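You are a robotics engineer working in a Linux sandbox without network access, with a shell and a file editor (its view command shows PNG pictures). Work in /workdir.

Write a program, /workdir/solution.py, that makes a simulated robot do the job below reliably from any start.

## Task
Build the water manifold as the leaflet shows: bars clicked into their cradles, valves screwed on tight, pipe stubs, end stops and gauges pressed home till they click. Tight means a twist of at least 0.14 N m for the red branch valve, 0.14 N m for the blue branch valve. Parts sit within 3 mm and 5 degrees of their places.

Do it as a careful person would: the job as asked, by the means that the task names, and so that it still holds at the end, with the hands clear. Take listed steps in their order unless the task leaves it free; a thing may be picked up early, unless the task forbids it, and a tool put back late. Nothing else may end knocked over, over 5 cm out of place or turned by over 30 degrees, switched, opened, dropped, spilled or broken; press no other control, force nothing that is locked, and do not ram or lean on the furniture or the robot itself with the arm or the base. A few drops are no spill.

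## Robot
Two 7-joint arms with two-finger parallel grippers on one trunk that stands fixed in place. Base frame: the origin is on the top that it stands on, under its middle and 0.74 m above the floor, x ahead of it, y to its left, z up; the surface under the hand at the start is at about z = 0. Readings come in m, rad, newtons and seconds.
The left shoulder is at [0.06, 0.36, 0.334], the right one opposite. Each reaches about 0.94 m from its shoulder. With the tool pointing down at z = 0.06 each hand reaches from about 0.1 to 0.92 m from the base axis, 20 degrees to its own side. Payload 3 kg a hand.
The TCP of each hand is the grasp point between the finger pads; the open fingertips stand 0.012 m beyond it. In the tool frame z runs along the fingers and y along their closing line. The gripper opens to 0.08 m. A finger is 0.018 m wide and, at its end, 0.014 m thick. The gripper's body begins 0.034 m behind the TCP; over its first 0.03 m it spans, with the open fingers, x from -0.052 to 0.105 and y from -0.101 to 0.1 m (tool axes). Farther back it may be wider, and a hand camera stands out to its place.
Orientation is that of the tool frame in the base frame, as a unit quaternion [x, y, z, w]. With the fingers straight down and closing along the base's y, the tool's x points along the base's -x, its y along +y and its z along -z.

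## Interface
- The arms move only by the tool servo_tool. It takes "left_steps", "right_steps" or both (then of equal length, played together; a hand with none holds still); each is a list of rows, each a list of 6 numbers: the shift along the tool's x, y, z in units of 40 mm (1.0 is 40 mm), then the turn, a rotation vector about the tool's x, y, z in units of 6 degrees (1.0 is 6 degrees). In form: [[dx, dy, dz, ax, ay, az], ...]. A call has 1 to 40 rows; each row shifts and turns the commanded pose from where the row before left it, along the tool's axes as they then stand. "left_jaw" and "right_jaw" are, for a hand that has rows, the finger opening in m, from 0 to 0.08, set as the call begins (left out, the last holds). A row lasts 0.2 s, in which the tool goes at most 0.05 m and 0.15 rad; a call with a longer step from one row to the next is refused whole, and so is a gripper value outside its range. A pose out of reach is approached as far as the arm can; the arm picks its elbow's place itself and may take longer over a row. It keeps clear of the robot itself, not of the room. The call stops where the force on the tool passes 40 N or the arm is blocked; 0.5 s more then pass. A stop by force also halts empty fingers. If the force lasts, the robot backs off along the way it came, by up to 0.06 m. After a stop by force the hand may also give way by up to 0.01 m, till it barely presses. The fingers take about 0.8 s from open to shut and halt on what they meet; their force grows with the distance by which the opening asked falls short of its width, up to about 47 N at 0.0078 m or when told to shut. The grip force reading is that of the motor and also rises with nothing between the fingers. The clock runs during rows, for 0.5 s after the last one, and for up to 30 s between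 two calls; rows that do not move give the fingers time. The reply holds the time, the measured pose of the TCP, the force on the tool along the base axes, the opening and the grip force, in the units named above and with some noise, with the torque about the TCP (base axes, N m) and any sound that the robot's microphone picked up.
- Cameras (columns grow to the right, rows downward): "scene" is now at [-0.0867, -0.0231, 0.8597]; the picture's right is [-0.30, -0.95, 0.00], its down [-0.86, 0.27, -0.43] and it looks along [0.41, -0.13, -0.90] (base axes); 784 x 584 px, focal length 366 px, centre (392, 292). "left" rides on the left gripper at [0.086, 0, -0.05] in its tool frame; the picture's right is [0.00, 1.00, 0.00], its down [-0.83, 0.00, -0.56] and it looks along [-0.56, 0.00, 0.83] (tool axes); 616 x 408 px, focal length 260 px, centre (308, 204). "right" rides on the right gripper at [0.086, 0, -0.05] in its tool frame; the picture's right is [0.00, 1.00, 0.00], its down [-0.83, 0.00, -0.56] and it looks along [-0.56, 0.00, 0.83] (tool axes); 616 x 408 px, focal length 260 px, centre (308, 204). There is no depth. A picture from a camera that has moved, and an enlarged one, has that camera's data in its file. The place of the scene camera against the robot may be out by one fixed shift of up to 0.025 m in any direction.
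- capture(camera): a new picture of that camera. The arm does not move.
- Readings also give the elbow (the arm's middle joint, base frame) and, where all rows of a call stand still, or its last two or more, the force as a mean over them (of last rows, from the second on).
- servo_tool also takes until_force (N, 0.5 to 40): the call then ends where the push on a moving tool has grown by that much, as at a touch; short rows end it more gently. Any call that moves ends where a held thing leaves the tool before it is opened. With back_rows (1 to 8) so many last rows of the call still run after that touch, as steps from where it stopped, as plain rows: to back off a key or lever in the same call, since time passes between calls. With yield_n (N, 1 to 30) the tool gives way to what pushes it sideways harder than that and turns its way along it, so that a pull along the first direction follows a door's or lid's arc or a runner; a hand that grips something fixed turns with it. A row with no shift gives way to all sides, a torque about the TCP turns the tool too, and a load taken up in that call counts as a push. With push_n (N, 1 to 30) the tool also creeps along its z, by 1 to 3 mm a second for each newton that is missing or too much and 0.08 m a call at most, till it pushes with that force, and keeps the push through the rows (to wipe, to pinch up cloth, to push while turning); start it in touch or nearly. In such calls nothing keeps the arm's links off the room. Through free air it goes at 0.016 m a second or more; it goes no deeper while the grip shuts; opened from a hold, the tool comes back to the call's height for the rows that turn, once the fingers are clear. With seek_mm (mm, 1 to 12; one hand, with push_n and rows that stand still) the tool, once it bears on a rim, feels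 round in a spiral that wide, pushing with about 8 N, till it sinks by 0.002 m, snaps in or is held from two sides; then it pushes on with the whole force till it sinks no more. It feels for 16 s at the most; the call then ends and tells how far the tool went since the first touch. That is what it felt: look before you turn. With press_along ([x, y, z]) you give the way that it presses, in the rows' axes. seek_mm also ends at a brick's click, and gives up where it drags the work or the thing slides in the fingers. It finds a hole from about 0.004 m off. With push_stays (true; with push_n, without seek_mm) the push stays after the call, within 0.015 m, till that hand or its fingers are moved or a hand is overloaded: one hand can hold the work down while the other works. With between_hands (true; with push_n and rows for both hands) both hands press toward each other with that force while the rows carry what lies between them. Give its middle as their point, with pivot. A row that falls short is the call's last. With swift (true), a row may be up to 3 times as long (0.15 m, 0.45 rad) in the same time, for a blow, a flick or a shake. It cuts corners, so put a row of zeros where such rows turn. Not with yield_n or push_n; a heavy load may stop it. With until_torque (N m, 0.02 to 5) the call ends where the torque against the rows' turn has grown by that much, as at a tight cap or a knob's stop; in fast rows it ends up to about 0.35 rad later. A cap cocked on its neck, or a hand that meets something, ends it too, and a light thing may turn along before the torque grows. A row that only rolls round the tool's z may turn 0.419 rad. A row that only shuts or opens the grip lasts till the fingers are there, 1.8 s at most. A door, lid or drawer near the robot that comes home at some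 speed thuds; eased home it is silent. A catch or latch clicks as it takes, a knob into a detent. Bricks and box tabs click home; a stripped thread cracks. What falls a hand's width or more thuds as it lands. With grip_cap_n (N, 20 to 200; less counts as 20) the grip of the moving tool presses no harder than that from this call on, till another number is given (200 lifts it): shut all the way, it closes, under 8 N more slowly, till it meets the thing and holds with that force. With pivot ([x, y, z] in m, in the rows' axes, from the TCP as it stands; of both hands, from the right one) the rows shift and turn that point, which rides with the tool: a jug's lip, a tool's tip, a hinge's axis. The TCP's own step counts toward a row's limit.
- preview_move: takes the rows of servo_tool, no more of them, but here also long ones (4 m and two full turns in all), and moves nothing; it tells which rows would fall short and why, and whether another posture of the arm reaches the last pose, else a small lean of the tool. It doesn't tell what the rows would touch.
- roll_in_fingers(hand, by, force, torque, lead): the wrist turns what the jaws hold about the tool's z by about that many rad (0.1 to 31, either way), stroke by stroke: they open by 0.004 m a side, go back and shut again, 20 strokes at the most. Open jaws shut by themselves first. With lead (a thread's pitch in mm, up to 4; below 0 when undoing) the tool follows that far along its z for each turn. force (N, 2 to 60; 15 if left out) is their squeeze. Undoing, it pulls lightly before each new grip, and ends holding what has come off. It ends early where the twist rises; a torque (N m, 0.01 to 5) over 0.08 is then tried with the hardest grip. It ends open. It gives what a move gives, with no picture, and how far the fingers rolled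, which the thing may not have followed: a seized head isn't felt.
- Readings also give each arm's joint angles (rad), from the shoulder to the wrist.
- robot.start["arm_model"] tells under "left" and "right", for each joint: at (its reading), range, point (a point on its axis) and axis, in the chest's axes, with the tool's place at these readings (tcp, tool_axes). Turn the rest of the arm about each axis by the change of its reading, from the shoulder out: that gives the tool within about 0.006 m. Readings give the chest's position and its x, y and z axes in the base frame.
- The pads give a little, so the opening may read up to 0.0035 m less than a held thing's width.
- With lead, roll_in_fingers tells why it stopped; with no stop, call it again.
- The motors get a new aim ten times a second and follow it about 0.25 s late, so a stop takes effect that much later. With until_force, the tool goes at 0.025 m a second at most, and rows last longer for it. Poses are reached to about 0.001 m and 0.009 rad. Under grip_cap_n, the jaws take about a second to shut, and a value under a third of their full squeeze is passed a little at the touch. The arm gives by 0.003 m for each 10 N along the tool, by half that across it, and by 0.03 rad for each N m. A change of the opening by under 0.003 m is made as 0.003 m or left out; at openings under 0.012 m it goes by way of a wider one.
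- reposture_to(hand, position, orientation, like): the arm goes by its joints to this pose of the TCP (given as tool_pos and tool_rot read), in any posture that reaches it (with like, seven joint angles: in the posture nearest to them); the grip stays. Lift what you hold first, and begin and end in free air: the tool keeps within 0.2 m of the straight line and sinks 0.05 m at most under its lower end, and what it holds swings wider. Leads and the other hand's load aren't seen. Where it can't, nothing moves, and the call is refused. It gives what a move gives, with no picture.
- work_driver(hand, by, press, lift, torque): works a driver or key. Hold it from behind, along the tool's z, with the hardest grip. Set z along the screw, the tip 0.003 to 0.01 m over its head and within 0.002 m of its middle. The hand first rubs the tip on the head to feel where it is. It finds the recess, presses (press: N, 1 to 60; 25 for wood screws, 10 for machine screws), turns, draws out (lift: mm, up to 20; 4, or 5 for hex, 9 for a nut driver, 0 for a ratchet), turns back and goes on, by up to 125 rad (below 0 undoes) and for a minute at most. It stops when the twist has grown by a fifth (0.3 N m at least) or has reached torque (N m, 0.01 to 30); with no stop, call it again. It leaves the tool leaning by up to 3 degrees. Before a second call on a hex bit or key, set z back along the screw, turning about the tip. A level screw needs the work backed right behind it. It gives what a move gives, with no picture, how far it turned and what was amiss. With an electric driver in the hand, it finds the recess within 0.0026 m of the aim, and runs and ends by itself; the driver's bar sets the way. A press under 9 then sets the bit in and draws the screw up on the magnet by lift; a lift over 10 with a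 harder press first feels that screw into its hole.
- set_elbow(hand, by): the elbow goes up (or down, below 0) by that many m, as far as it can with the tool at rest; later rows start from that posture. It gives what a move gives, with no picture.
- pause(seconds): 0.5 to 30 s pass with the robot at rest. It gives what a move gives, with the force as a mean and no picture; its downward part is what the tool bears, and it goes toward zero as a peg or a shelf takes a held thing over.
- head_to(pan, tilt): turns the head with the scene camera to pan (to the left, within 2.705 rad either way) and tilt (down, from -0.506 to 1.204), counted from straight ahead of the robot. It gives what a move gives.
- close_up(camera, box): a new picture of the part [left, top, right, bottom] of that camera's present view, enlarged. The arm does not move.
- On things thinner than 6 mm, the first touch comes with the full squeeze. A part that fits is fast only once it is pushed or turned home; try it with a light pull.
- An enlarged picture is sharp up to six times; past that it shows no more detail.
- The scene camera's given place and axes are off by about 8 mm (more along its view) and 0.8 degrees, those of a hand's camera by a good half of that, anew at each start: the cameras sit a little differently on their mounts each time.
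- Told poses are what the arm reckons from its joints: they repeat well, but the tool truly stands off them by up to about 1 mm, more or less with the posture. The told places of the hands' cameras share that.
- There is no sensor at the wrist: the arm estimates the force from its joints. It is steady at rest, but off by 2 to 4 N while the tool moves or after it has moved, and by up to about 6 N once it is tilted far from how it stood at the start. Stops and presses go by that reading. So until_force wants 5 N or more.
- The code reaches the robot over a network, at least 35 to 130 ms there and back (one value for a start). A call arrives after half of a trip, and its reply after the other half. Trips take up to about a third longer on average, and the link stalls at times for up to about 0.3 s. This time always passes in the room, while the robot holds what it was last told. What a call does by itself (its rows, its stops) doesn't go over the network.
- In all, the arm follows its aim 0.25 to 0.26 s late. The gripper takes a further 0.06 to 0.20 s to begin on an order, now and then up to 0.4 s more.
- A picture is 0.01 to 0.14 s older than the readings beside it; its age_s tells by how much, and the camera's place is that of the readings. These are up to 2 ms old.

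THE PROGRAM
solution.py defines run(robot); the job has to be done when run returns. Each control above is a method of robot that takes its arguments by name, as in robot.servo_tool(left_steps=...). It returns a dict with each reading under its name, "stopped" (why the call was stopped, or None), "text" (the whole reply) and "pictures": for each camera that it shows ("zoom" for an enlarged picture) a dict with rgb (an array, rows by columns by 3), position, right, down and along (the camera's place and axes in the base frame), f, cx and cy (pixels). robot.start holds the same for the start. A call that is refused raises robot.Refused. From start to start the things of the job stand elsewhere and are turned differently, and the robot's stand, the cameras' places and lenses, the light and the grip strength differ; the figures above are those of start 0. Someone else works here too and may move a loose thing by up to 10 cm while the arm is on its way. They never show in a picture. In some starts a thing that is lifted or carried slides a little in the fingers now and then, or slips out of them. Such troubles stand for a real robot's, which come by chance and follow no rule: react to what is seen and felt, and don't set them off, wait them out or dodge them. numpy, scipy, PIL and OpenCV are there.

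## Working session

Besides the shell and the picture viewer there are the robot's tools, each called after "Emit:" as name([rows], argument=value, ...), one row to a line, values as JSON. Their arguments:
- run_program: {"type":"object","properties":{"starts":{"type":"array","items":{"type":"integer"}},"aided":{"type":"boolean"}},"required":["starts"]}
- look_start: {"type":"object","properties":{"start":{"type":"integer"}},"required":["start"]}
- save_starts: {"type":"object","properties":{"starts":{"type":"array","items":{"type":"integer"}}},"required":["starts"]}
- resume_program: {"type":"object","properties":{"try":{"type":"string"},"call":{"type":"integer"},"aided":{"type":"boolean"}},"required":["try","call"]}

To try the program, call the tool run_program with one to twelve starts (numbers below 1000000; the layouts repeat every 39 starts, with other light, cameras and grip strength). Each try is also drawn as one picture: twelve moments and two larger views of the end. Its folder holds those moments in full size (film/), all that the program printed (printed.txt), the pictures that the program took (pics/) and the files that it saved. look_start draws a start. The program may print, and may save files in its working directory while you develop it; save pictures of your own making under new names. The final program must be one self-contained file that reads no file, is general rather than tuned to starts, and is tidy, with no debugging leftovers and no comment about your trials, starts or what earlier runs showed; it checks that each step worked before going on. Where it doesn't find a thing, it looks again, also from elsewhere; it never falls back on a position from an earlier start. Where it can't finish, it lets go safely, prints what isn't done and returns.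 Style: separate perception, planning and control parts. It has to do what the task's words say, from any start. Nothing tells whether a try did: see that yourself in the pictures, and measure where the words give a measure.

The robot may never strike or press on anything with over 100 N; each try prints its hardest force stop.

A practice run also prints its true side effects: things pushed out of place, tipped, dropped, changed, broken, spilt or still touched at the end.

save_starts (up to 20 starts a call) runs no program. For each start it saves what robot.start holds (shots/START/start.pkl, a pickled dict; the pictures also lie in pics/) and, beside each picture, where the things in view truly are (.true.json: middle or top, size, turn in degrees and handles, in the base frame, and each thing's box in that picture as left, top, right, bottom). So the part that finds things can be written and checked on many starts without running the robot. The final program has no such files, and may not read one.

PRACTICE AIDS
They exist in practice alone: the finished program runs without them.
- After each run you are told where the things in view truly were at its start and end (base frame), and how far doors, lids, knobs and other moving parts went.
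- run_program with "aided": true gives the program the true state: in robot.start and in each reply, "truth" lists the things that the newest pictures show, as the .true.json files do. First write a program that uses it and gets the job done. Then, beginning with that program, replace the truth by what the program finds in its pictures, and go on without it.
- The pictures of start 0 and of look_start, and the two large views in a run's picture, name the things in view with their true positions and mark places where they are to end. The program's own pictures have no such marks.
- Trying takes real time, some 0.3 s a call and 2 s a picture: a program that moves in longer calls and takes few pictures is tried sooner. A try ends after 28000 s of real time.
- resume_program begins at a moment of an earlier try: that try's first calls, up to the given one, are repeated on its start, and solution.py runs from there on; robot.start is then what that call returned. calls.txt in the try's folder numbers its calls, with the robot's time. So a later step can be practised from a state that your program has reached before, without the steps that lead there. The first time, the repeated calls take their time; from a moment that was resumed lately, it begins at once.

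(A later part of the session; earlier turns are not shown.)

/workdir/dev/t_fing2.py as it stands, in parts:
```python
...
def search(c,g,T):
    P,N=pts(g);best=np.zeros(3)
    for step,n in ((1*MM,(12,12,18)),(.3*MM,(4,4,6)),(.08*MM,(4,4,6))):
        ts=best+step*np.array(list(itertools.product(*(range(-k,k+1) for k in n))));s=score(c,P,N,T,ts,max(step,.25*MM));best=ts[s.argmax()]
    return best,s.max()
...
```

```bash
cd /workdir; cat /tmp/pl_a.txt /tmp/pl_b.txt | cut -c1-170; cat > dev/t_yaw2.py <<'E'
import sys,re,glob
for d in sorted(glob.glob('/workdir/runs/%s_start*'%sys.argv[1])):
    L=open(d+'/log.txt',errors='replace').read().split('\n');out=[];cur=None
    for l in L:
        if 'PLAN' in l and 'valve' in l and ' mount ' in l: cur=['#'+l.split('#')[1].split()[0],'L%.0f'%eval(re.search(r'lean (\[.*?\])',l)[1])[1]];out.append(cur)
        elif 'PLAN' in l: cur=None
        elif cur is not None:
            if 'took w' in l: cur.append('w%.1f'%(float(l.split('took w')[1].split()[0])*1e3))
            if ' hold ' in l: cur.append('h%.1f'%float(l.rsplit(',',1)[1].strip(' ]')))
            for k in ('SEEK','pop','RESTART','FORCED','SETBACK','passed'):
                if k in l: cur.append(k)
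            if re.search(r'#\d+\s+valve ',l): cur.append('<%.1f>'%float(l.rsplit(',',1)[1].strip(' ]')))
            if 'drove' in l: cur.append('D(%s)'%l.split('drove ')[1])
    for c in out:
        if len(c)>2 and (len(sys.argv)<3 or any(k in c for k in('RESTART','SETBACK'))): print(d.split('start')[1],*c)
E
python3 dev/t_yaw2.py 043
```

```text
0 71 ['0/0', '0/0', '0/0', '0/0', '0/0', '0/0'] HEM blue valve 7 | Lrva 0>0 c4 t11~ | Rrva 0>0 c6 t12~
1 351 ['0/0', '0/0', '0/0', '0/0', '0/0', '0/0'] Rbba 15>15 c14 t31 SLIDE | Rbba 0>0 c5 t13~ | Rrba 0>0 c5 t15 | Rbva 0>0 c5 t13~ | Rbva 44>-46 c5 t9~ | Rbva 0>0 c5 t27~ 
2 431 ['0/0', '0/0', '0/0', '0/0', '0/0', '0/0'] Rbba -15>-15 c20 t133 SLIDE | Rbba 44>-46 c8 t51~ | Rbba 0>0 c2 t17 | Rrba 0>0 c3 t16 | Rbva 39>-51 c9 t15~ | Rbva -31>59
3 168 ['0/0', '0/0', '0/0', '0/0', '0/15', '0/0'] Rbba 44>-46 c10 t14~ | Rbva 44>-46 c5 t16~ | Rbva 0>0 c6 t14~ | Rbva 44>-46 c5 t13~ | Rbva 0>0 c6 t17~ | Lrva -30>60 c12
4 367 ['0/0', '0/0', '0/0', '0/15', '0/15', '0/0'] Lbba 0>0 c4 t38~ | Lbba -31>59 c9 t22~ | Lrba 0>0 c8 t27 | Rbva 44>-46 c6 t24~ | Rbva 44>-46 c5 t32~ | Rbva 0>0 c6 t94~
5 218 ['0/0', '0/0', '0/0', '0/0', '0/0', '0/0'] HEM red valve 6 | Rrba 0>0 c5 t9 | Rbva 39>-51 c6 t26~ | Lbva 0>0 c9 t65~ | Lbva 39>-51 c6 t18~ | Rbva 0>0 c4 t12~ | Lrva
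6 95 ['0/0', '0/0', '0/0', '0/0', '0/0', '0/0'] Lrba 0>0 c10 t16 | Lbva 0>0 c9 t10~ | Rbva 0>0 c4 t9~ | Rrva 0>0 c5 t11~
7 130 ['0/0', '0/0', '0/0', '0/0', '0/0', '0/0'] Rbba 0>0 c6 t11~ | Rbba -23>67 c12 t9~ | Rbva -15>-15 c7 t11~ | Rbva 0>0 c6 t10~ | Rbva 0>0 c4 t11~ | Lrva -23>67 c11 t18
8 122 ['0/0', '0/0', '0/0', '0/0', '0/0', '0/0'] Rbba 15>15 c15 t14 SLIDE | Rbva -28>62 c12 t10~ | Rbva 0>0 c5 t10~ | Lrva 39>-51 c6 t12~ | Lrva 0>0 c4 t19~
9 131 ['0/0', '0/0', '0/0', '0/0', '0/0', '0/0'] HEM blue valve 11 | Lrva 44>-46 c5 t18~ | Lrva 0>0 c6 t18~ | Rrva 0>0 c5 t17~ | Rrva 39>-51 c5 t9~
10 146 ['0/0', '0/0', '0/0', '0/0', '0/0', '0/0'] Rbva 39>-51 c7 t9~ | Rbva 0>0 c5 t16~ | Rbva 0>0 c6 t11~ | Rbva 44>-46 c5 t15~ | Lrva -28>62 c8 t18~ | Lrva 0>0 c6 t16~ 
11 133 ['0/0', '0/0', '0/0', '0/0', '0/0', '0/0'] Rbba 44>-46 c8 t22~ | Lbva 39>-51 c7 t18~ | Rbva 0>0 c4 t15~ | Lrva 44>-46 c6 t12~ | Lrva 0>0 c5 t12~
12 68 ['0/0', '0/0', '0/0', '0/0', '0/0', '0/0'] Rbba 48>-42 c9 t18~
13 240 ['0/0', '0/0', '0/0', '0/0', '0/30', '0/0'] HEM blue valve 8 | Rbba 0>0 c9 t44~ | Rbba -23>67 c12~ | Rrba 0>0 c6 t9 | Rbva -30>60 c15 t9~ | Rbva 44>-46 c6 t9~ | Lr
14 113 ['0/0', '0/0', '0/0', '0/0', '0/0', '0/0'] Rbba 44>-46 c8 t9~ | Rbva 44>-46 c5 t8~ | Rbva 0>0 c7 t16~ | Rbva 48>-42 c6 t16~ | Rrva 48>-42 c8 t9~ | Lrva 0>0 c5 t14~
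15 156 ['0/0', '0/0', '0/0', '0/15', '0/0', '0/0'] Rbba 0>0 c7 t14~ | Rbva -30>60 c13~ | Rbva 44>-46 c5 t10~ | Rbva 0>0 c7 t24~ | Rbva 44>-46 c5 t17~ | Lrva 39>-51 c5 t14
16 206 ['0/15', '0/0', '0/0', '15/15', '0/0', '0/15'] HEM blue valve 9 | Rbba 0>0 c9 t42~ | Rbba 44>-46 c11 t24~ | Rbva 39>-51 c7 t14~ | Lbva 44>-46 c6 t10~ | Rbva 0>0 c4
17 81 ['0/0', '0/0', '0/0', '0/15', '0/0', '0/0'] Rrva 39>-51 c6 t11~ | Lrva 0>0 c4 t11~
18 99 ['0/0', '0/0', '0/0', '0/0', '0/0', '0/0'] HEM blue valve 9 | Rbva -28>62 c9 t8~ | Lbva -28>62 c9 t10~ | Lrva 0>0 c8 t11~
19 81 ['0/0', '0/0', '0/0', '0/0', '0/0', '0/0'] Lbba 0>0 c4 t11~ | Rbva -30>60 c15~ | Lrva 0>0 c7 t15~
20 73 ['0/0', '0/0', '0/0', '0/0', '0/0', '0/0'] HEM red valve 8 | Rrva 0>0 c5 t13~ | Rrva 0>0 c5 t11~
21 63 ['0/0', '0/0', '0/0', '0/15', '0/0', '0/0'] Lbva 39>-51 c9 t8~ | Lbva 39>-51 c6 t8~ | Rbva 0>0 c4 t9~
22 338 ['0/0', '0/0', '0/0', '0/0', '0/0', '0/0'] Rbva 45>45 c9 t15~ | Rbva 44>-46 c5 t16~ | Rbva 0>0 c5 t19~ | Rbva 44>-46 c5 t8~ | Rbva 0>0 c4 t15~ | Rrva 39>-51 c9 t56
23 379 ['0/0', '0/0', '0/0', '0/15', '0/0', '0/0'] Rbba 0>0 c7 t111~ | Rbba 44>-46 c8 t50~ | Rbba 0>0 c3 t14 | Rrba 0>0 c5 t11 | Lbva 0>0 c6 t23~ | Lbva 44>-46 c6 t13~ | 
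24 247 ['0/0', '0/0', '0/0', '0/0', '0/0', '0/0'] Rbba 44>-46 c8 t15~ | Lrba 0>0 c4 t14 | Rbva 0>0 c5 t28~ | Rbva 44>-46 c5 t11~ | Rbva 0>0 c4 t10~ | Rbva 39>-51 c7 t10~ 
25 212 ['0/0', '0/0', '0/0', '0/0', '0/0', '0/15'] Rbba -31>59 c13 t38~ | Rrba 0>0 c10 t10 | Rbva -28>62 c12 t15~ | Rbva 44>-46 c6 t8~ | Rbva 0>0 c5 t14~ | Rbva -30>60 c1
26 140 ['0/15', '0/0', '0/0', '0/15', '0/0', '0/0'] HEM red valve None | Rbba 0>0 c5 t8 | Rbva 44>-46 c6 t8~ | Rbva -30>60 c12~ | Rbva 44>-46 c6 t13~ | Lrva -15>-15 c7 t1
27 179 ['0/0', '0/0', '0/0', '0/0', '0/0', '0/0'] Rbba 44>-46 c7 t14~ | Rbba 0>0 c4 t10 | Lrba 0>0 c5 t28 | Rbva 39>-51 c6 t21~ | Rbva 44>-46 c5 t12~ | Rbva 0>0 c4 t19~ |
28 166 ['0/0', '0/0', '0/0', '0/0', '0/15', '0/0'] Rbba 0>0 c7 t13~ | Rbba -23>67 c12~ | Rbva -28>62 c10 t10~ | Rbva 44>-46 c5 t9~ | Rbva 0>0 c5 t10~ | Lrva 44>-46 c5 t16
29 136 ['0/0', '0/0', '0/0', '0/0', '0/0', '0/0'] Rbba 0>0 c7 t26~ | Rbba -23>67 c13 t9~ | Rbva 0>0 c5 t15~ | Rbva 0>0 c5 t9~ | Lrva 39>-51 c6 t9~ | Lrva 44>-46 c5 t8~ | 
30 79 ['0/0', '0/0', '0/0', '0/15', '0/0', '0/0'] HEM blue valve 7 | Rbba 44>-46 c8 t9~ | TURN [ 0.214 -0.28 ] ('left', 90) | Lrva 39>-51 c6 t9~ | Lrva 39>-51 c6 t15~
31 172 ['0/15', '0/0', '0/0', '0/15', '0/0', '0/0'] Rbba 30>30 c21 t37~ | Rbba 44>-46 c8 t19~ | Rbba 0>0 c5 t15 | Rrba 0>0 c10 t10 | Rbva 44>-46 c7 t10~ | Rbva 0>0 c5 t12
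32 151 ['0/0', '0/0', '0/0', '0/0', '0/0', '0/0'] Rbba 44>-46 c7 t10~ | Rbva 44>-46 c7 t10~ | Rbva 0>0 c4 t25~ | Lrva -28>62 c8 t17~ | Lrva 0>0 c5 t25~ | Rrva 44>-46 c6 t
33 155 ['0/0', '0/0', '0/0', '0/0', '0/0', '0/0'] HEM blue valve 10 | Rbba 0>0 c11 t52 SLIDE | Rbva 0>0 c5 t8~ | Lrva 39>-51 c7 t11~ | Lrva 44>-46 c6 t8~ | Lrva -15>-15 c
34 156 ['0/0', '0/0', '0/0', '0/15', '0/30', '0/0'] Lbva 44>-46 c6 t16~ | Lbva -31>59 c9 t8~ | Lbva 44>-46 c7 t10~ | Lrva -30>60 c13~ | Lrva 0>0 c4 t56~ | Lrva 44>-46 c5 
35 157 ['0/0', '0/0', '0/0', '0/0', '0/0', '0/0'] Rbba 0>0 c7 t14~ | Rbba -28>62 c11 t9~ | Rbba 0>0 c4 t8 | Rrba 0>0 c9 t22 | Rbva -30>60 c13~ | Lbva -15>-15 c9 t27~ | Lr
36 270 ['0/0', '0/0', '0/0', '0/0', '0/0', '0/0'] Lrba 0>0 c10 t13 | Rbva 39>-51 c5 t26~ | Lbva 15>15 c6 t35~ | Rbva 44>-46 c7 t25~ | Rbva 0>0 c4 t21~ | Rbva 44>-46 c5 t2
37 108 ['0/0', '0/0', '0/0', '0/0', '0/0', '0/0'] HEM blue valve 10 | Rbba 0>0 c6 t21 | Rrba 0>0 c6 t16 | Rrva -31>59 c10 t12~ | Rrva -30>60 c13~
38 88 ['0/0', '0/0', '0/0', '0/15', '0/0', '0/0'] Rbva 0>0 c5 t12~ | Rrva 44>-46 c7 t9~ | Lrva 39>-51 c5 t11~
42 #573 L0 SETBACK
42 #650 L0 w22.8 h0.1 h0.8 <0.9> D(1 True 3.06) <-0.4>
42 #850 L0 w22.8 h-1.9 h-0.2 <-3.0> FORCED RESTART <11.6> D(1 True 3.06) <13.2> D(-1 False 0.0) <-164.9> RESTART <0.7> D(1 True 3.06) <-0.0>
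42 #1282 L0 w23.0 h-1.3 h-0.8 <-2.8> D(1 True 3.06) <-2.7>
42 #1453 L0 w23.0 h-4.1 h-1.9 <-6.1> RESTART <0.5> D(1 True 3.06) <0.7>
42 #1662 L15 w22.8 h-2.0 h0.2 <-1.9> FORCED RESTART <11.4> RESTART <0.4> D(1 True 3.06) <1.4>
42 #1912 L0 w22.8 h-1.3 h-2.2 <-3.2> RESTART <0.4> D(1 True 3.06) <0.3>
43 #369 L0 w22.8 SETBACK
43 #438 L0 w22.8 h1.0 h-2.9 <-1.7> D(1 True 3.06) <-1.8>
43 #689 L0 w22.8 h-2.1 h-0.3 <-3.9> FORCED RESTART <11.6> D(1 True 3.06) <-1.0>
43 #1213 L15 w22.8 h0.7 h0.5 <1.1> D(1 True 3.06) <1.0>
43 #1417 L15 SETBACK
43 #1474 L15 w22.8 h1.1 h0.1 <1.3> D(1 True 3.06) <1.6>
43 #1675 L0 w22.8 SETBACK
43 #1760 L0 w22.8 h-3.1 h-0.1 <-3.1> RESTART <1.9> D(1 True 3.11) <-13.4> D(-1 False 0.0) <-12.4> FORCED RESTART <-11.7> RESTART <1.4> D(1 True 3.06) <-13.5> D(-1 False 0.0) <-12.6> RESTART <1.3> D(1 True 3.11) <-14.1>
49 #286 L0 w23.0 h1.0 h0.3 <0.6> D(1 True 3.06) <1.7>
49 #480 L0 w23.0 h0.3 h-0.1 SEEK <-0.9> FORCED RESTART <-12.6> D(1 True 3.06) <-11.7> D(-1 False 0.0) <-171.7> RESTART <0.6> D(1 True 3.06) <0.4>
49 #944 L0 w23.0 h-0.5 h-0.1 <-1.1> D(1 True 3.06) <-2.2>
49 #1081 L0 w23.0 h2.0 h3.7 pop <5.7> RESTART <0.7> D(1 True 3.06) <0.6>
49 #1278 L0 w23.0 h-3.8 h-3.3 <-6.8> FORCED RESTART <-12.6> RESTART <0.1> D(1 True 3.06) <0.6>
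49 #1513 L0 w23.0 h1.0 h4.0 SEEK <4.6> RESTART <0.1> D(1 True 3.06) <1.1>
54 #291 L0 w22.8 h1.2 h-0.0 <1.0> D(1 True 3.06) <1.6>
54 #452 L0 w22.8 h-1.9 h0.1 <-2.8> FORCED RESTART <12.0> D(1 True 3.06) <13.2> D(-1 False 0.0) <-147.9> RESTART <0.3> D(1 True 3.06) <-0.1>
54 #936 L0 w22.8 h-1.5 h-0.1 <-2.6> D(1 True 3.06) <-2.2>
54 #1067 L15 w22.8 h0.3 h-1.0 SEEK <-0.6> D(1 True 3.06) <-0.2>
54 #1264 L0 w22.8 h-0.5 h2.2 SEEK <2.0> FORCED RESTART <11.1> RESTART <0.6> D(1 True 3.06) <1.1>
54 #1491 L0 SETBACK
54 #1523 L0 w22.8 h-1.1 h-1.6 <-2.8> D(1 True 3.06) <-2.6>
56 #264 L0 w22.7 h-1.9 h-0.0 <-2.8> D(1 True 3.06) <-1.6>
56 #435 L0 w22.7 h1.0 h1.0 <1.5> FORCED RESTART <11.2> D(1 True 3.06) <11.4> D(-1 False 0.0) <-168.3> RESTART passed <0.3> D(1 True 3.06) <0.1>
56 #857 L0 w22.7 h-1.3 h0.0 <-1.4> D(1 True 3.06) <-2.7>
56 #1021 L15 w22.7 SETBACK
56 #1085 L0 w22.7 h1.7 h-6.9 SEEK <-4.7> RESTART <0.3> D(1 True 3.06) <0.1>
56 #1310 L0 w22.7 h-0.7 h-0.8 passed <-1.1> FORCED RESTART <-11.6> RESTART <0.5> D(1 True 3.06) <-0.0>
56 #1544 L0 w22.7 h-0.1 h6.7 SEEK <6.7> RESTART <0.7> D(1 True 3.06) <1.1>
57 #334 L0 w22.7 h0.8 h0.0 SEEK <1.5> D(1 True 3.06) <0.8>
57 #512 L0 w22.7 h-1.8 h0.5 <-2.0> FORCED RESTART <-12.1> D(1 True 3.06) <-12.3> D(-1 False 0.0) <-173.0> RESTART <0.1> D(1 True 3.06) <0.5>
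57 #949 L0 w22.9 h1.2 h0.4 SEEK <1.0> D(1 True 3.06) <0.6>
57 #1090 L0 w24.5 h21.9 SETBACK h0.2
57 #1149 L0 w22.9 h0.1 h4.7 SEEK <4.4> D(1 True 3.06) <4.6> D(-1 False 0.0) <-133.8> FORCED RESTART <-11.9> RESTART <0.2> D(1 True 3.06) <-0.0>
57 #1604 L0 w23.8 h-1.5 h-3.9 <-5.5> RESTART <0.8> D(1 True 3.06) <1.1>
57 #1815 L0 w22.9 h-1.7 h5.7 SEEK <3.7> D(1 True 3.06) <3.3>
59 #329 L0 w22.7 h-0.2 h1.2 <0.6> D(1 True 3.06) <-0.4>
59 #502 L0 w22.7 h1.0 h0.4 pop SEEK <2.3> FORCED RESTART <-12.5> D(1 True 3.06) <-13.5> D(-1 False 0.0) <147.6> RESTART <0.6> D(1 True 3.06) <0.4>
59 #946 L0 w22.7 h0.4 h0.1 <-0.3> D(1 True 3.06) <0.5>
59 #1111 L15 w22.7 h-0.9 h0.2 <-1.1> D(1 True 3.06) <-1.3>
59 #1318 L0 w24.0 h10.4 h1.7 <5.4> FORCED RESTART <-13.1> RESTART <0.2> D(1 True 3.06) <-1.1>
59 #1558 L0 w24.0 h-0.6 h-0.8 <-1.0> D(1 True 3.06) <-0.1>
60 #301 L0 w23.0 h-0.9 h7.7 SEEK <6.3> RESTART <1.6> D(1 True 3.06) <0.8>
60 #484 L0 w23.0 h-0.6 h-0.0 SEEK <0.3> FORCED RESTART <-11.5> D(1 True 3.06) <-12.9> D(-1 False 0.0) <-172.9> RESTART <0.8> D(1 True 3.06) <-10.9> D(-1 False 0.0) <-170.4> RESTART <-0.3> D(1 True 3.06) <-14.1>
60 #1189 L0 w23.0 h1.3 h-0.3 SEEK <2.1> D(1 True 3.06) <0.8>
60 #1334 L15 w23.0 h-1.4 h0.2 <-0.6> FORCED RESTART <11.3> RESTART <0.9> D(1 True 3.06) <0.2>
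60 #1557 L0 w23.8 h-6.1 h2.0 SEEK <-4.1> RESTART <0.4> D(1 True 3.06) <-0.1>
60 #1758 L0 w23.0 h-1.4 h-7.5 SEEK <-9.0> RESTART <0.5> D(1 True 3.06) <0.5>
61 #421 L0 w22.9 h1.2 h0.2 pop passed SEEK <-1.8> D(1 True 3.06) <-13.2> D(-1 False 0.0) <-173.1> FORCED RESTART <12.1> D(1 True 3.06) <12.3> D(-1 False 0.0) <-166.6> RESTART <0.6> D(1 True 3.06) <1.6>
61 #1095 L0 w22.9 h-0.8 h3.8 SEEK <2.8> D(1 True 3.06) <2.7>
61 #1283 L0 w22.9 h0.9 h-5.2 SEEK <-4.5> RESTART <0.4> D(1 True 3.06) <-14.5> D(-1 False 0.0) <146.4> FORCED RESTART <11.7> RESTART <0.6> D(1 True 3.06) <-0.6>
61 #1705 L0 w22.9 h2.1 h-0.1 <2.7> D(1 True 3.06) <2.6>
61 #1887 L0 w22.9 h-1.5 h-3.2 SEEK <-4.3> RESTART <0.7> D(1 True 3.06) <0.5>
61 #2084 L0 w24.4 h-14.0 h-4.0 SEEK <-3.5> RESTART <0.5> D(1 True 3.06) <0.9>
62 #320 L15 w22.8 h0.9 h-0.1 <0.1> D(1 True 3.06) <0.6>
62 #521 L0 w22.8 h-1.1 h0.1 <-2.1> FORCED RESTART <11.2> D(1 True 3.06) <11.9> D(-1 False 0.0) <-156.3> RESTART <-8.2> RESTART <0.5> D(1 True 3.06) <-2.0>
62 #1031 L0 w22.8 h-1.8 h-0.3 SEEK <-2.7> D(1 True 3.06) <-2.9>
62 #1165 L15 w22.8 h1.9 h1.0 <2.0> D(1 True 3.06) <2.0>
62 #1337 L0 w22.8 h-1.2 h-0.1 SEEK <-2.4> FORCED RESTART <11.2> RESTART <0.3> D(1 True 3.06) <2.2>
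62 #1580 L0 w24.5 h-10.7 h-4.8 <-16.1> RESTART <0.8> D(1 True 3.06) <-0.1>
63 #263 L0 w22.8 h0.8 h0.2 <0.9> D(1 True 3.06) <2.2>
63 #458 L0 w22.8 h-1.0 h0.5 <-1.1> FORCED RESTART <-11.5> D(1 True 3.06) <-11.6> D(-1 False 0.0) <-171.1> RESTART <0.7> D(1 True 3.06) <0.8>
63 #924 L0 w22.8 h-0.7 h-0.3 <-1.4> D(1 True 3.06) <-2.3>
63 #1095 L0 w22.8 h-0.0 h-5.2 SEEK <-4.5> RESTART <0.2> D(1 True 3.06) <0.3>
63 #1314 L0 w22.8 h2.7 h0.7 SEEK <4.2> FORCED RESTART <-11.4> RESTART <0.5> D(1 True 3.06) <-1.1>
63 #1559 L15 w22.8 h-2.4 h1.7 <-0.2> D(1 True 3.06) <-0.0>
68 #310 L0 w22.9 h1.2 h0.2 pop <1.2> D(1 True 3.06) <1.4>
68 #511 L0 w22.9 h-1.6 h1.0 SEEK <-1.0> FORCED RESTART <-12.6> D(1 True 3.06) <-13.0> D(-1 False 0.0) <-172.4> RESTART <0.3> D(1 True 3.06) <0.4>
68 #978 L0 w22.9 h-0.8 h-0.3 <-1.3> D(1 True 3.06) <-2.9>
68 #1146 L0 w22.9 h-5.6 h-0.7 SEEK <-6.5> RESTART <0.2> D(1 True 3.06) <-16.0> D(-1 False 0.0) <-14.8> FORCED RESTART <11.6> RESTART <2.2> D(1 True 3.06) <-3.3>
68 #1598 L0 w22.9 h-2.8 h-4.5 <-7.5> RESTART <0.4> D(1 True 3.06) <0.9>
68 #1782 L0 w22.9 h2.3 h2.3 SEEK <4.7> RESTART <0.5> D(1 True 3.06) <0.6>
```

```bash
cd /workdir && wc -l src/*.py && cat dev/mkt.sh
```

```text
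   124 src/00_head.py
    82 src/10_solids.py
   164 src/12_parts.py
   132 src/20_view.py
   204 src/24_fit.py
   366 src/26_find.py
   100 src/30_scene.py
   142 src/40_kin.py
   178 src/42_room.py
    66 src/44_station.py
   136 src/46_grasp.py
   332 src/48_plan.py
   169 src/60_body.py
   136 src/62_pilot.py
   404 src/70_skills.py
   172 src/80_job.py
  2907 total
#!/bin/bash
# traced build; optional extra file
cd /workdir; cat src/*.py dev/trace.py $1 > solution.py; python3 -m pyflakes solution.py 2>/dev/null | head; python3 -c "import ast;ast.parse(open('solution.py').read())"
```

```bash
cd /workdir && cat src/70_skills.py
```

```text
# ======================================================================================
# Control: handling the parts
# ======================================================================================

THREAD_TURNS, THREAD_PITCH = 3, 1.5 * MM
THREAD_PUSH = 13  # N, to set a valve on the start of its thread
TOUCH = 6  # N, a force that is surely more than the reading's error
WEIGHTS = {"bar": 5.5, "valve": 2.0}  # N; the other parts weigh next to nothing
# A part that has gone in stands less than this above its place.
SUNK = {**dict.fromkeys(DEPTHS, 13 * MM), "bar": 3.5 * MM, "valve": 8.3 * MM}


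class Astray(Setback):
    """A part is not where it was put."""

    def __init__(self, part):
        super().__init__(f"the {part} is not where it was put")
        self.part = part


class Fitter:
    """Takes parts, sets them down, puts them on and presses them home."""

    def __init__(self, pilot, planner):
        self.pilot, self.planner = pilot, planner
        self.body, self.scene = pilot.body, pilot.scene
        self.move = self.hold = None  # the move whose part is in a hand, and how it sits there

    # --- Taking and leaving -----------------------------------------------------------

    def approach(self, move):
        """Goes over a part and looks; gives the tool pose to take it in, or None if things have changed."""
        hand, thing, planned = move.hand, move.thing, move.thing.pose
        self.pilot.go_empty(move.pick, move.grasp.opening)
        views = self.pilot.look(hand)
        self.scene.update(views, thing.middle, 0.1)
        if thing in self.scene.loose and not self.scene.confirm(thing, views):
            self.scene.loose.remove(thing)
        tool = thing.pose @ inverse(planned) @ move.grasp.tool
        distance, angle = gap(tool, move.grasp.tool)
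        if thing in self.scene.loose and distance < 8 * MM and angle < 10 * DEG and np.isfinite(
                crowding(self.pilot.room(hand), tool[None], Load(move.grasp.opening), PICK_LIFT, 0.7 * MM)[0]):
            return tool
        return None

    def lower(self, hand, tool, force=9):
        """Brings the tool gently to a pose; gives how far above it a touch stopped it."""
        stopped = self.body.glide(hand, tool, until_force=force)
        if stopped and self.body.tool(hand)[2, 3] - tool[2, 3] > 2 * MM:
            before = self.body.force(hand)[2]
            self.body.stay(hand, 2)
            if max(before, self.body.force(hand)[2]) < 3:
                stopped = self.body.glide(hand, tool, until_force=force)
        return max(self.body.tool(hand)[2, 3] - tool[2, 3], 0.0) if stopped else 0.0

    def lift(self, hand, height):
        return self.body.glide(hand, raised(self.body.aims[hand], height), step=0.012)

    def take(self, move, tool):
        body, hand = self.body, move.hand
        body.glide(hand, raised(tool, PICK_LIFT), still=1)
        if self.lower(hand, raised(tool, 1 * MM)) > 2 * MM:
            raise Setback(f"something is in the way to the {move.thing}")
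        body.settle(hand, tool)
        off = (inverse(body.tool(hand)) @ tool)[:3, 3] * (1 - EY)
        body.stay(hand, jaw=0.0)
        if abs(body.width(hand) + 1 * MM - move.grasp.width) > 4.5 * MM:
            body.stay(hand, jaw=move.grasp.opening)
            raise Setback(f"the fingers missed the {move.thing}")
        self.scene.loose.remove(move.thing)
        self.move, self.hold = move, shift(*off) @ move.grasp.hold
        if move.way != "slide":
            self.lift(hand, PICK_LIFT)
        self.check_grip()
        if move.way != "slide" and move.thing.kind == "bar":
            self.study_hold()

    def check_grip(self):
        if self.body.width(self.move.hand) < self.move.grasp.width - 9 * MM:
            raise Setback(f"the {self.move.thing} slipped out of the fingers")

    def held(self):
        return Thing(self.move.thing.kind, self.move.thing.colour, self.body.tool(self.move.hand) @ self.hold)

    def bring(self, station):
        self.pilot.go(station, Load(self.body.width(station.hand), self.move.thing, self.hold))
        self.check_grip()

    def study_hold(self):
        """Sees how the part sits in the fingers; gives the views."""
        hand = self.move.hand
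        views = self.pilot.look(hand, close=True)
        self.check_grip()
        part = self.held()
        if fit_in_hand(part, self.body.tool(hand), self.body.width(hand), views, self.scene.things) > 0.2:
            self.hold = inverse(self.body.tool(hand)) @ part.pose
        return views

    def release(self, lift):
        """Opens the fingers and raises the hand; gives the pose that the part was left in."""
        move, pose = self.move, self.held().pose
        self.body.stay(move.hand, jaw=move.grasp.opening)
        self.move = None
        self.lift(move.hand, lift)
        return pose

    def set_down(self, station, target):
        """Leaves the held part in a pose on the bench."""
        move, hand = self.move, self.move.hand
        self.bring(station)
        self.scene.update(self.study_hold(), target[:3, 3], 0.1, [self.held()])
        floor = carry(target, move.thing.shape.corners)[:, 2].min()
        for tool in [*between(station.tool, target @ inverse(self.hold), 3)[::-1], station.tool]:
            tool = raised(tool, floor - 0.5 * MM - carry(tool @ self.hold, move.thing.shape.corners)[:, 2].min())
            fall = 1 * MM - carry(tool, Load(move.grasp.opening).shape.corners)[:, 2].min()
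            if fall <= 0:
                break
        tool = raised(tool, max(fall, 0))
        self.body.glide(hand, raised(tool, station.lift), still=1)
        zero = self.body.force(hand)
        short = self.lower(hand, tool)
        self.check_grip()
        if short > 10 * MM and not (move.thing.racked and self.seek(hand, tool) < 10 * MM):
            raise Setback(f"something is where the {move.thing} was to go")
        self.bear(hand, zero, 1)
        self.leave(station.lift)

    def leave(self, lift):
        """Lets go of a part on the bench, and looks how it came to rest."""
        thing, hand = self.move.thing, self.move.hand
        thing.pose = self.release(lift)
        thing.pose = at_rest(thing.kind, thing.pose, BOARD_TOP * self.scene.on_board(thing))
        self.scene.loose.append(thing)
        if not self.scene.confirm(thing, self.pilot.look(hand)):
            self.scene.loose.remove(thing)
            self.pilot.look_over(thing.middle)

    def slide(self, move):
        stopped = self.body.glide(move.hand, raised(move.target @ inverse(self.hold), 0.5 * MM), step=0.008, turn=0.05,
                                  until_force=20)
        self.leave(move.drop.lift)
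        if stopped:
            raise Setback(f"the {move.thing} would not slide")

    # --- Putting on -------------------------------------------------------------------

    def aim(self, place):
        """Looks at the held part and at what it goes on; gives the tool pose that has the part home."""
        views, nominal = self.study_hold(), place.base.part if place.base else self.scene.board
        base = Thing(nominal.kind, nominal.colour, nominal.pose)
        turn = 0.0 if base.kind in ROUND else 0.1 if base.kind == "valve" else 0.004
        others = without(self.scene.things, nominal) + [self.held()]
        if fit(base, views, others, frame(p=base.middle), (1.5 * MM, 1.5 * MM, 0, 0, 0, turn)) < 0.15:
            base.pose = nominal.pose
            score, _, shown = agreement(base, views, others)
            if place.base and self.body.pops and score < -0.3 and shown > 0.2:
                raise Astray(nominal)
        moved = base.pose @ inverse(nominal.pose) if base.kind != "valve" else frame(p=base.pose[:3, 3] - nominal.pose[:3, 3])
        return moved @ self.move.target @ inverse(self.hold)

    def seek(self, hand, home):
        """Feels round for the hole; gives how far above home the tool then is."""
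        tool = self.body.tool(hand)
        self.body.stay(hand, 3, push_n=10, seek_mm=5, press_along=(-tool[2, :3]).tolist())
        return self.body.tool(hand)[2, 3] - home[2, 3]

    def feel_down(self, hand, zero, floor, least, force=TOUCH):
        """Lowers the tool till it bears on something or is this far over a floor; gives how far over it is.

        It gives way sideways, and takes shorter steps near the floor and in touch.
        """
        body = self.body
        for _ in range(24):
            excess, height = body.force(hand) - zero, body.tool(hand)[2, 3] - floor
            sideways = GIVE[:2] * excess[:2] * (np.linalg.norm(excess[:2]) > 4)
            step = 3 * MM if height > 5 * MM and excess[2] < 4 else 1.2 * MM
            if height < least or excess[2] > force or body.nudge(hand, (*sideways, -step)):
                break
        return body.tool(hand)[2, 3] - floor

    def put_on(self, place):
        """Lowers the held part into its place; gives the force reading of no touch, and the tool's height when it's home."""
        body, hand, kind = self.body, self.move.hand, place.part.kind
        for height in DEPTHS[kind] + np.array([18, 5]) * MM:
            home = self.aim(place)
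            if gap(home, self.move.drop.tool)[1] > 20 * DEG:
                raise Setback(f"the {place.part} has turned in the fingers")
            stopped = body.glide(hand, raised(home, height), step=0.008, still=2, until_force=12)
            if stopped and gap(body.tool(hand), raised(home, height))[0] > 4 * MM:
                raise Setback(f"something is where the {place.part} was to go")
        body.settle(hand, raised(home, height))
        body.nudge(hand, -2 * MM * EZ)
        zero, level, floor = body.force(hand), body.moment(hand), home[2, 3]
        self.feel_down(hand, zero, floor, 8 * MM)
        borne_at = np.cross(EZ, body.moment(hand) - level)
        rim = 12 * MM if kind == "bar" else SUNK[kind]
        for least, force in ((-3 * MM, TOUCH), (rim, 2 * TOUCH), (-3 * MM, TOUCH)):  # a firmer push finds a chamfer
            height = self.feel_down(hand, zero, floor, least, force)
        if height > rim:
            self.seek(hand, home)
        if kind == "bar":
            along = place.part.pose[:3, 0]
            self.ease_in(hand, zero, floor, -np.copysign(1, borne_at @ along) * along)
        self.check_grip()
        return zero, floor

    def ease_in(self, hand, zero, floor, direction):
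        """Draws a bar whose end rests on a cradle's wall along till it drops in: one way, then the other."""
        for way, steps in ((direction, 5), (-direction, 9)):
            for _ in range(steps):
                if self.feel_down(hand, zero, floor, -3 * MM) < SUNK["bar"]:
                    return
                if (zero - self.body.force(hand)) @ way > 12 or self.body.nudge(hand, 1 * MM * way):
                    break

    def bear(self, hand, zero, wanted, clicks=np.inf):
        """Makes the hand press down with a force, giving way sideways, unless so many clicks are in before.

        It reckons with the stiffest arm when it eases off, so that it never pulls.
        """
        for _ in range(7):
            excess = self.body.force(hand) - zero - wanted * EZ
            settled = abs(excess[2]) < 2.5 and np.linalg.norm(excess[:2]) < 4
            give = GIVE * (1, 1, 0.4 if excess[2] > 0 else 0.7)
            if settled or self.body.clicks >= clicks or self.body.nudge(hand, give * excess):
                break

    def press(self, hand, zero, clicks, most=34):
        """Presses down harder and harder till so many clicks are in, and tells whether they are."""
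        for wanted in np.linspace(12, most - zero[2], 6):
            self.bear(hand, zero, wanted, clicks)
        return self.body.clicks >= clicks

    def mount(self, place):
        """Puts the held part on and lets go.

        Only a round part that has slid right in is clicked home in the hand: any other would strain the bar's catch.
        """
        body, hand, kind, lift = self.body, self.move.hand, place.part.kind, self.move.drop.lift
        self.bring(self.move.drop)
        clicks = body.clicks + (kind != "valve")
        for _ in range(3):
            zero, floor = self.put_on(place)
            height = body.tool(hand)[2, 3] - floor
            if height < SUNK[kind]:
                if kind == "valve":
                    self.bear(hand, zero, THREAD_PUSH)
                elif kind != "bar" and height < 4 * MM:
                    self.press(hand, zero, clicks)
                self.bear(hand, zero, WEIGHTS.get(kind, 3) + 4)
                place.clicks = clicks
                self.scene.mounted.append(place.part)
                self.release(lift)
                return
            self.lift(hand, floor + DEPTHS[kind] + 15 * MM - body.aims[hand][2, 3])
        raise Setback(f"the {place.part} does not go in")

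    def press_home(self, part, clicks):
        """Presses on a mounted part with the shut fingers till so many clicks are in."""
        body, station = self.body, self.planner.pressing_station(part)
        if station is None:
            raise OutOfReach(f"no hand gets over the {part}")
        hand = station.hand
        self.go(station, 0.0)
        self.lower(hand, raised(station.tool, SUNK[part.kind] + 7 * MM))
        body.nudge(hand, -2 * MM * EZ)
        zero = body.force(hand)
        there = self.feel_down(hand, zero, station.tool[2, 3], -6 * MM) > -5 * MM
        if there and not self.press(hand, zero, clicks, 37):
            body.nudge(hand, -3 * MM * EZ)
        self.lift(hand, station.hover[2, 3] - body.aims[hand][2, 3])
        if not there:
            raise Astray(part)

    def go(self, station, opening):
        """Takes an empty hand to a station, which is shunned from then on if that fails."""
        self.planner.shunned.append(station)
        self.pilot.go_empty(station, opening)
        self.planner.shunned.pop()


class Screwer:
    """Screws a valve down, stroke by stroke, by the flats of its neck.

    A tight valve forces the jaws apart as they turn on. That is felt, and it keeps the twist within bounds.
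    The thread has whole turns, so the lever ends up the way it stood when the thread was started.
    """
    HEIGHT, OPENING = VALVE_TOP + 4 * MM, 36 * MM
    SQUEEZE, LEAN = 28, 1.5 * MM  # N in the grip; how far the hand is pushed down against the arm's give
    LEG = 20 * DEG  # so far it turns between two readings of the jaws
    RISE = 5 * MM  # lifts a valve off its thread, not off its stud
    OVERRUN = 0.7 * DEG  # tightening takes the lever this much farther on
    LEEWAY = 4.5 * DEG

    def __init__(self, fitter, place):
        self.fitter, self.body, self.place, self.valve = fitter, fitter.body, place, place.part
        found = fitter.planner.turning_station(carry(self.valve.pose, self.HEIGHT * EZ), self.OPENING)
        if found is None:
            raise OutOfReach(f"no hand has room to turn the {self.valve}")
        self.station, self.back, self.on = found
        self.hand, self.angle = self.station.hand, 0.0

    def roll(self, angle, offset=None):
        self.angle += angle
        return self.body.roll(self.hand, angle, offset)

    def study(self):
        """The valve on its stud, as the hand above sees it from both sides of its lever."""
        views, rated, valve = [], [], self.valve
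        middle, aside = (self.back + self.on) / 2, np.array([35, -35]) * DEG
        facing = middle + wrap(heading(self.station.tool[:3, 0]) - heading(valve.pose[:3, 0]) - middle)
        for angle in np.clip(facing, self.back + aside[0], self.on - aside[0]) + aside:
            self.roll(angle - self.angle)
            views += self.fitter.pilot.look(self.hand, close=True)[1:]
        others = without(self.fitter.scene.things, valve)
        for yaw in ALL_ROUND[::2]:
            seen = Thing(valve.kind, valve.colour, valve.pose @ shift(z=2 * MM) @ spin(EZ, yaw))
            rated.append((agreement(seen, views, others)[0], seen))
        seen = max(rated, key=lambda r: r[0])[1]
        fit(seen, views, others, seen.pose, (1 * MM, 1 * MM, 3 * MM, 0, 0, 0.3))
        if agreement(seen, views, others)[0] < 0.15 and not self.place.turns:
            raise Astray(valve)
        return seen

    def come_down(self, seen, angle):
        """Lowers the open jaws round the neck, square to the first pair of flats from a roll angle on."""
        body, hand = self.body, self.hand
        square = heading(body.aims[hand][:3, 0]) - heading(seen.pose[:3, 0]) - NECK_FLATS / 2
        self.roll(angle - self.angle + (square + self.angle - angle) % NECK_FLATS)
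        tool = frame(pointing_down(heading(-body.aims[hand][:3, 0])), (*seen.pose[:2, 3], self.station.tool[2, 3]))
        if self.fitter.lower(hand, tool) > 2 * MM:
            raise Setback(f"something is in the way to the {self.valve}")
        body.settle(hand, tool)

    def askew(self, seen):
        """By how much the lever has to turn clockwise to stand as the leaflet shows it."""
        return wrap(heading(seen.pose[:3, 0]) - heading(self.valve.pose[:3, 0]))

    def restart_thread(self, seen, turn):
        """Lifts the valve off the start of its thread, and sets it on again turned clockwise by an angle."""
        body, hand = self.body, self.hand
        self.come_down(seen, min(self.back + max(-turn, 0), self.on - NECK_FLATS))
        free = body.tool(hand)[:3, 3]
        body.stay(hand, jaw=0.0, grip_cap_n=self.SQUEEZE)
        body.nudge(hand, (body.tool(hand)[:3, 3] - free) * (1, 1, 0) + self.RISE * EZ)
        self.roll(np.clip(self.angle + turn, self.back, self.on) - self.angle, np.zeros(3))
        body.nudge(hand, -self.RISE / 2 * EZ)
        zero = body.force(hand)
        for push in (THREAD_PUSH, WEIGHTS["valve"] + 4):
            self.fitter.bear(hand, zero, push)
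        body.stay(hand, jaw=self.OPENING, grip_cap_n=200)
        self.fitter.lift(hand, self.station.lift)

    def set_lever(self):
        """Makes sure that a valve starts its thread with the lever right; gives it as it is then seen."""
        for tries_left in (2, 1, 0):
            seen = self.study()
            turn = self.askew(seen) - self.OVERRUN
            if self.place.turns or abs(turn) < self.LEEWAY - self.OVERRUN or not tries_left:
                return seen
            self.restart_thread(seen, turn)

    def stroke(self, way):
        """Grips the valve and turns it, following it; gives the angle, and whether it has met an end of its thread."""
        body, hand, start, widths, at_end = self.body, self.hand, self.angle, [], False
        free, sinks = body.tool(hand)[:3, 3], THREAD_PITCH * self.LEG / (2 * np.pi)
        body.stay(hand, jaw=0.0, grip_cap_n=200 if self.place.tight else self.SQUEEZE)
        body.nudge(hand, -self.LEAN * EZ)
        while self.back <= self.angle + way * self.LEG <= self.on and not at_end:
            widths.append(body.width(hand))
            pulled = (body.tool(hand)[:3, 3] - free) * (1, 1, 0)
            free = free + pulled
            if self.roll(way * self.LEG, pulled - way * sinks * EZ):
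                break
            at_end = body.width(hand) > min(widths) + 0.5 * MM
        body.stay(hand, jaw=self.OPENING, grip_cap_n=200)
        body.nudge(hand, (self.LEAN + len(widths) * sinks) * EZ)
        return self.angle - start, at_end

    def drive(self, seen, way):
        """Turns the valve to the end of its thread: clockwise if the way is 1, back if it is -1."""
        place, first = self.place, self.back if way > 0 else self.on - NECK_FLATS
        before, at_end = place.turns, False
        self.come_down(seen, first)
        while abs(place.turns - before) < THREAD_TURNS + 1 and not at_end:
            self.roll(-((self.angle - first) // NECK_FLATS) * NECK_FLATS)
            angle, at_end = self.stroke(way)
            place.turns += angle / (2 * np.pi)
            place.tight = at_end and way > 0 and place.turns > THREAD_TURNS - 0.5
        if way < 0 and place.turns < 0.5:
            place.turns = 0.0
        self.fitter.lift(self.hand, self.station.lift)

    def screw(self):
        """Screws the valve tight. If its thread took late and the lever ends askew, it undoes it and starts over."""
        self.fitter.go(self.station, self.OPENING)
        for tries_left in (2, 1, 0):
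            self.drive(self.set_lever(), 1)
            seen = self.study()
            if not self.place.tight or abs(self.askew(seen)) < self.LEEWAY or not tries_left:
                return
            self.drive(seen, -1)
```

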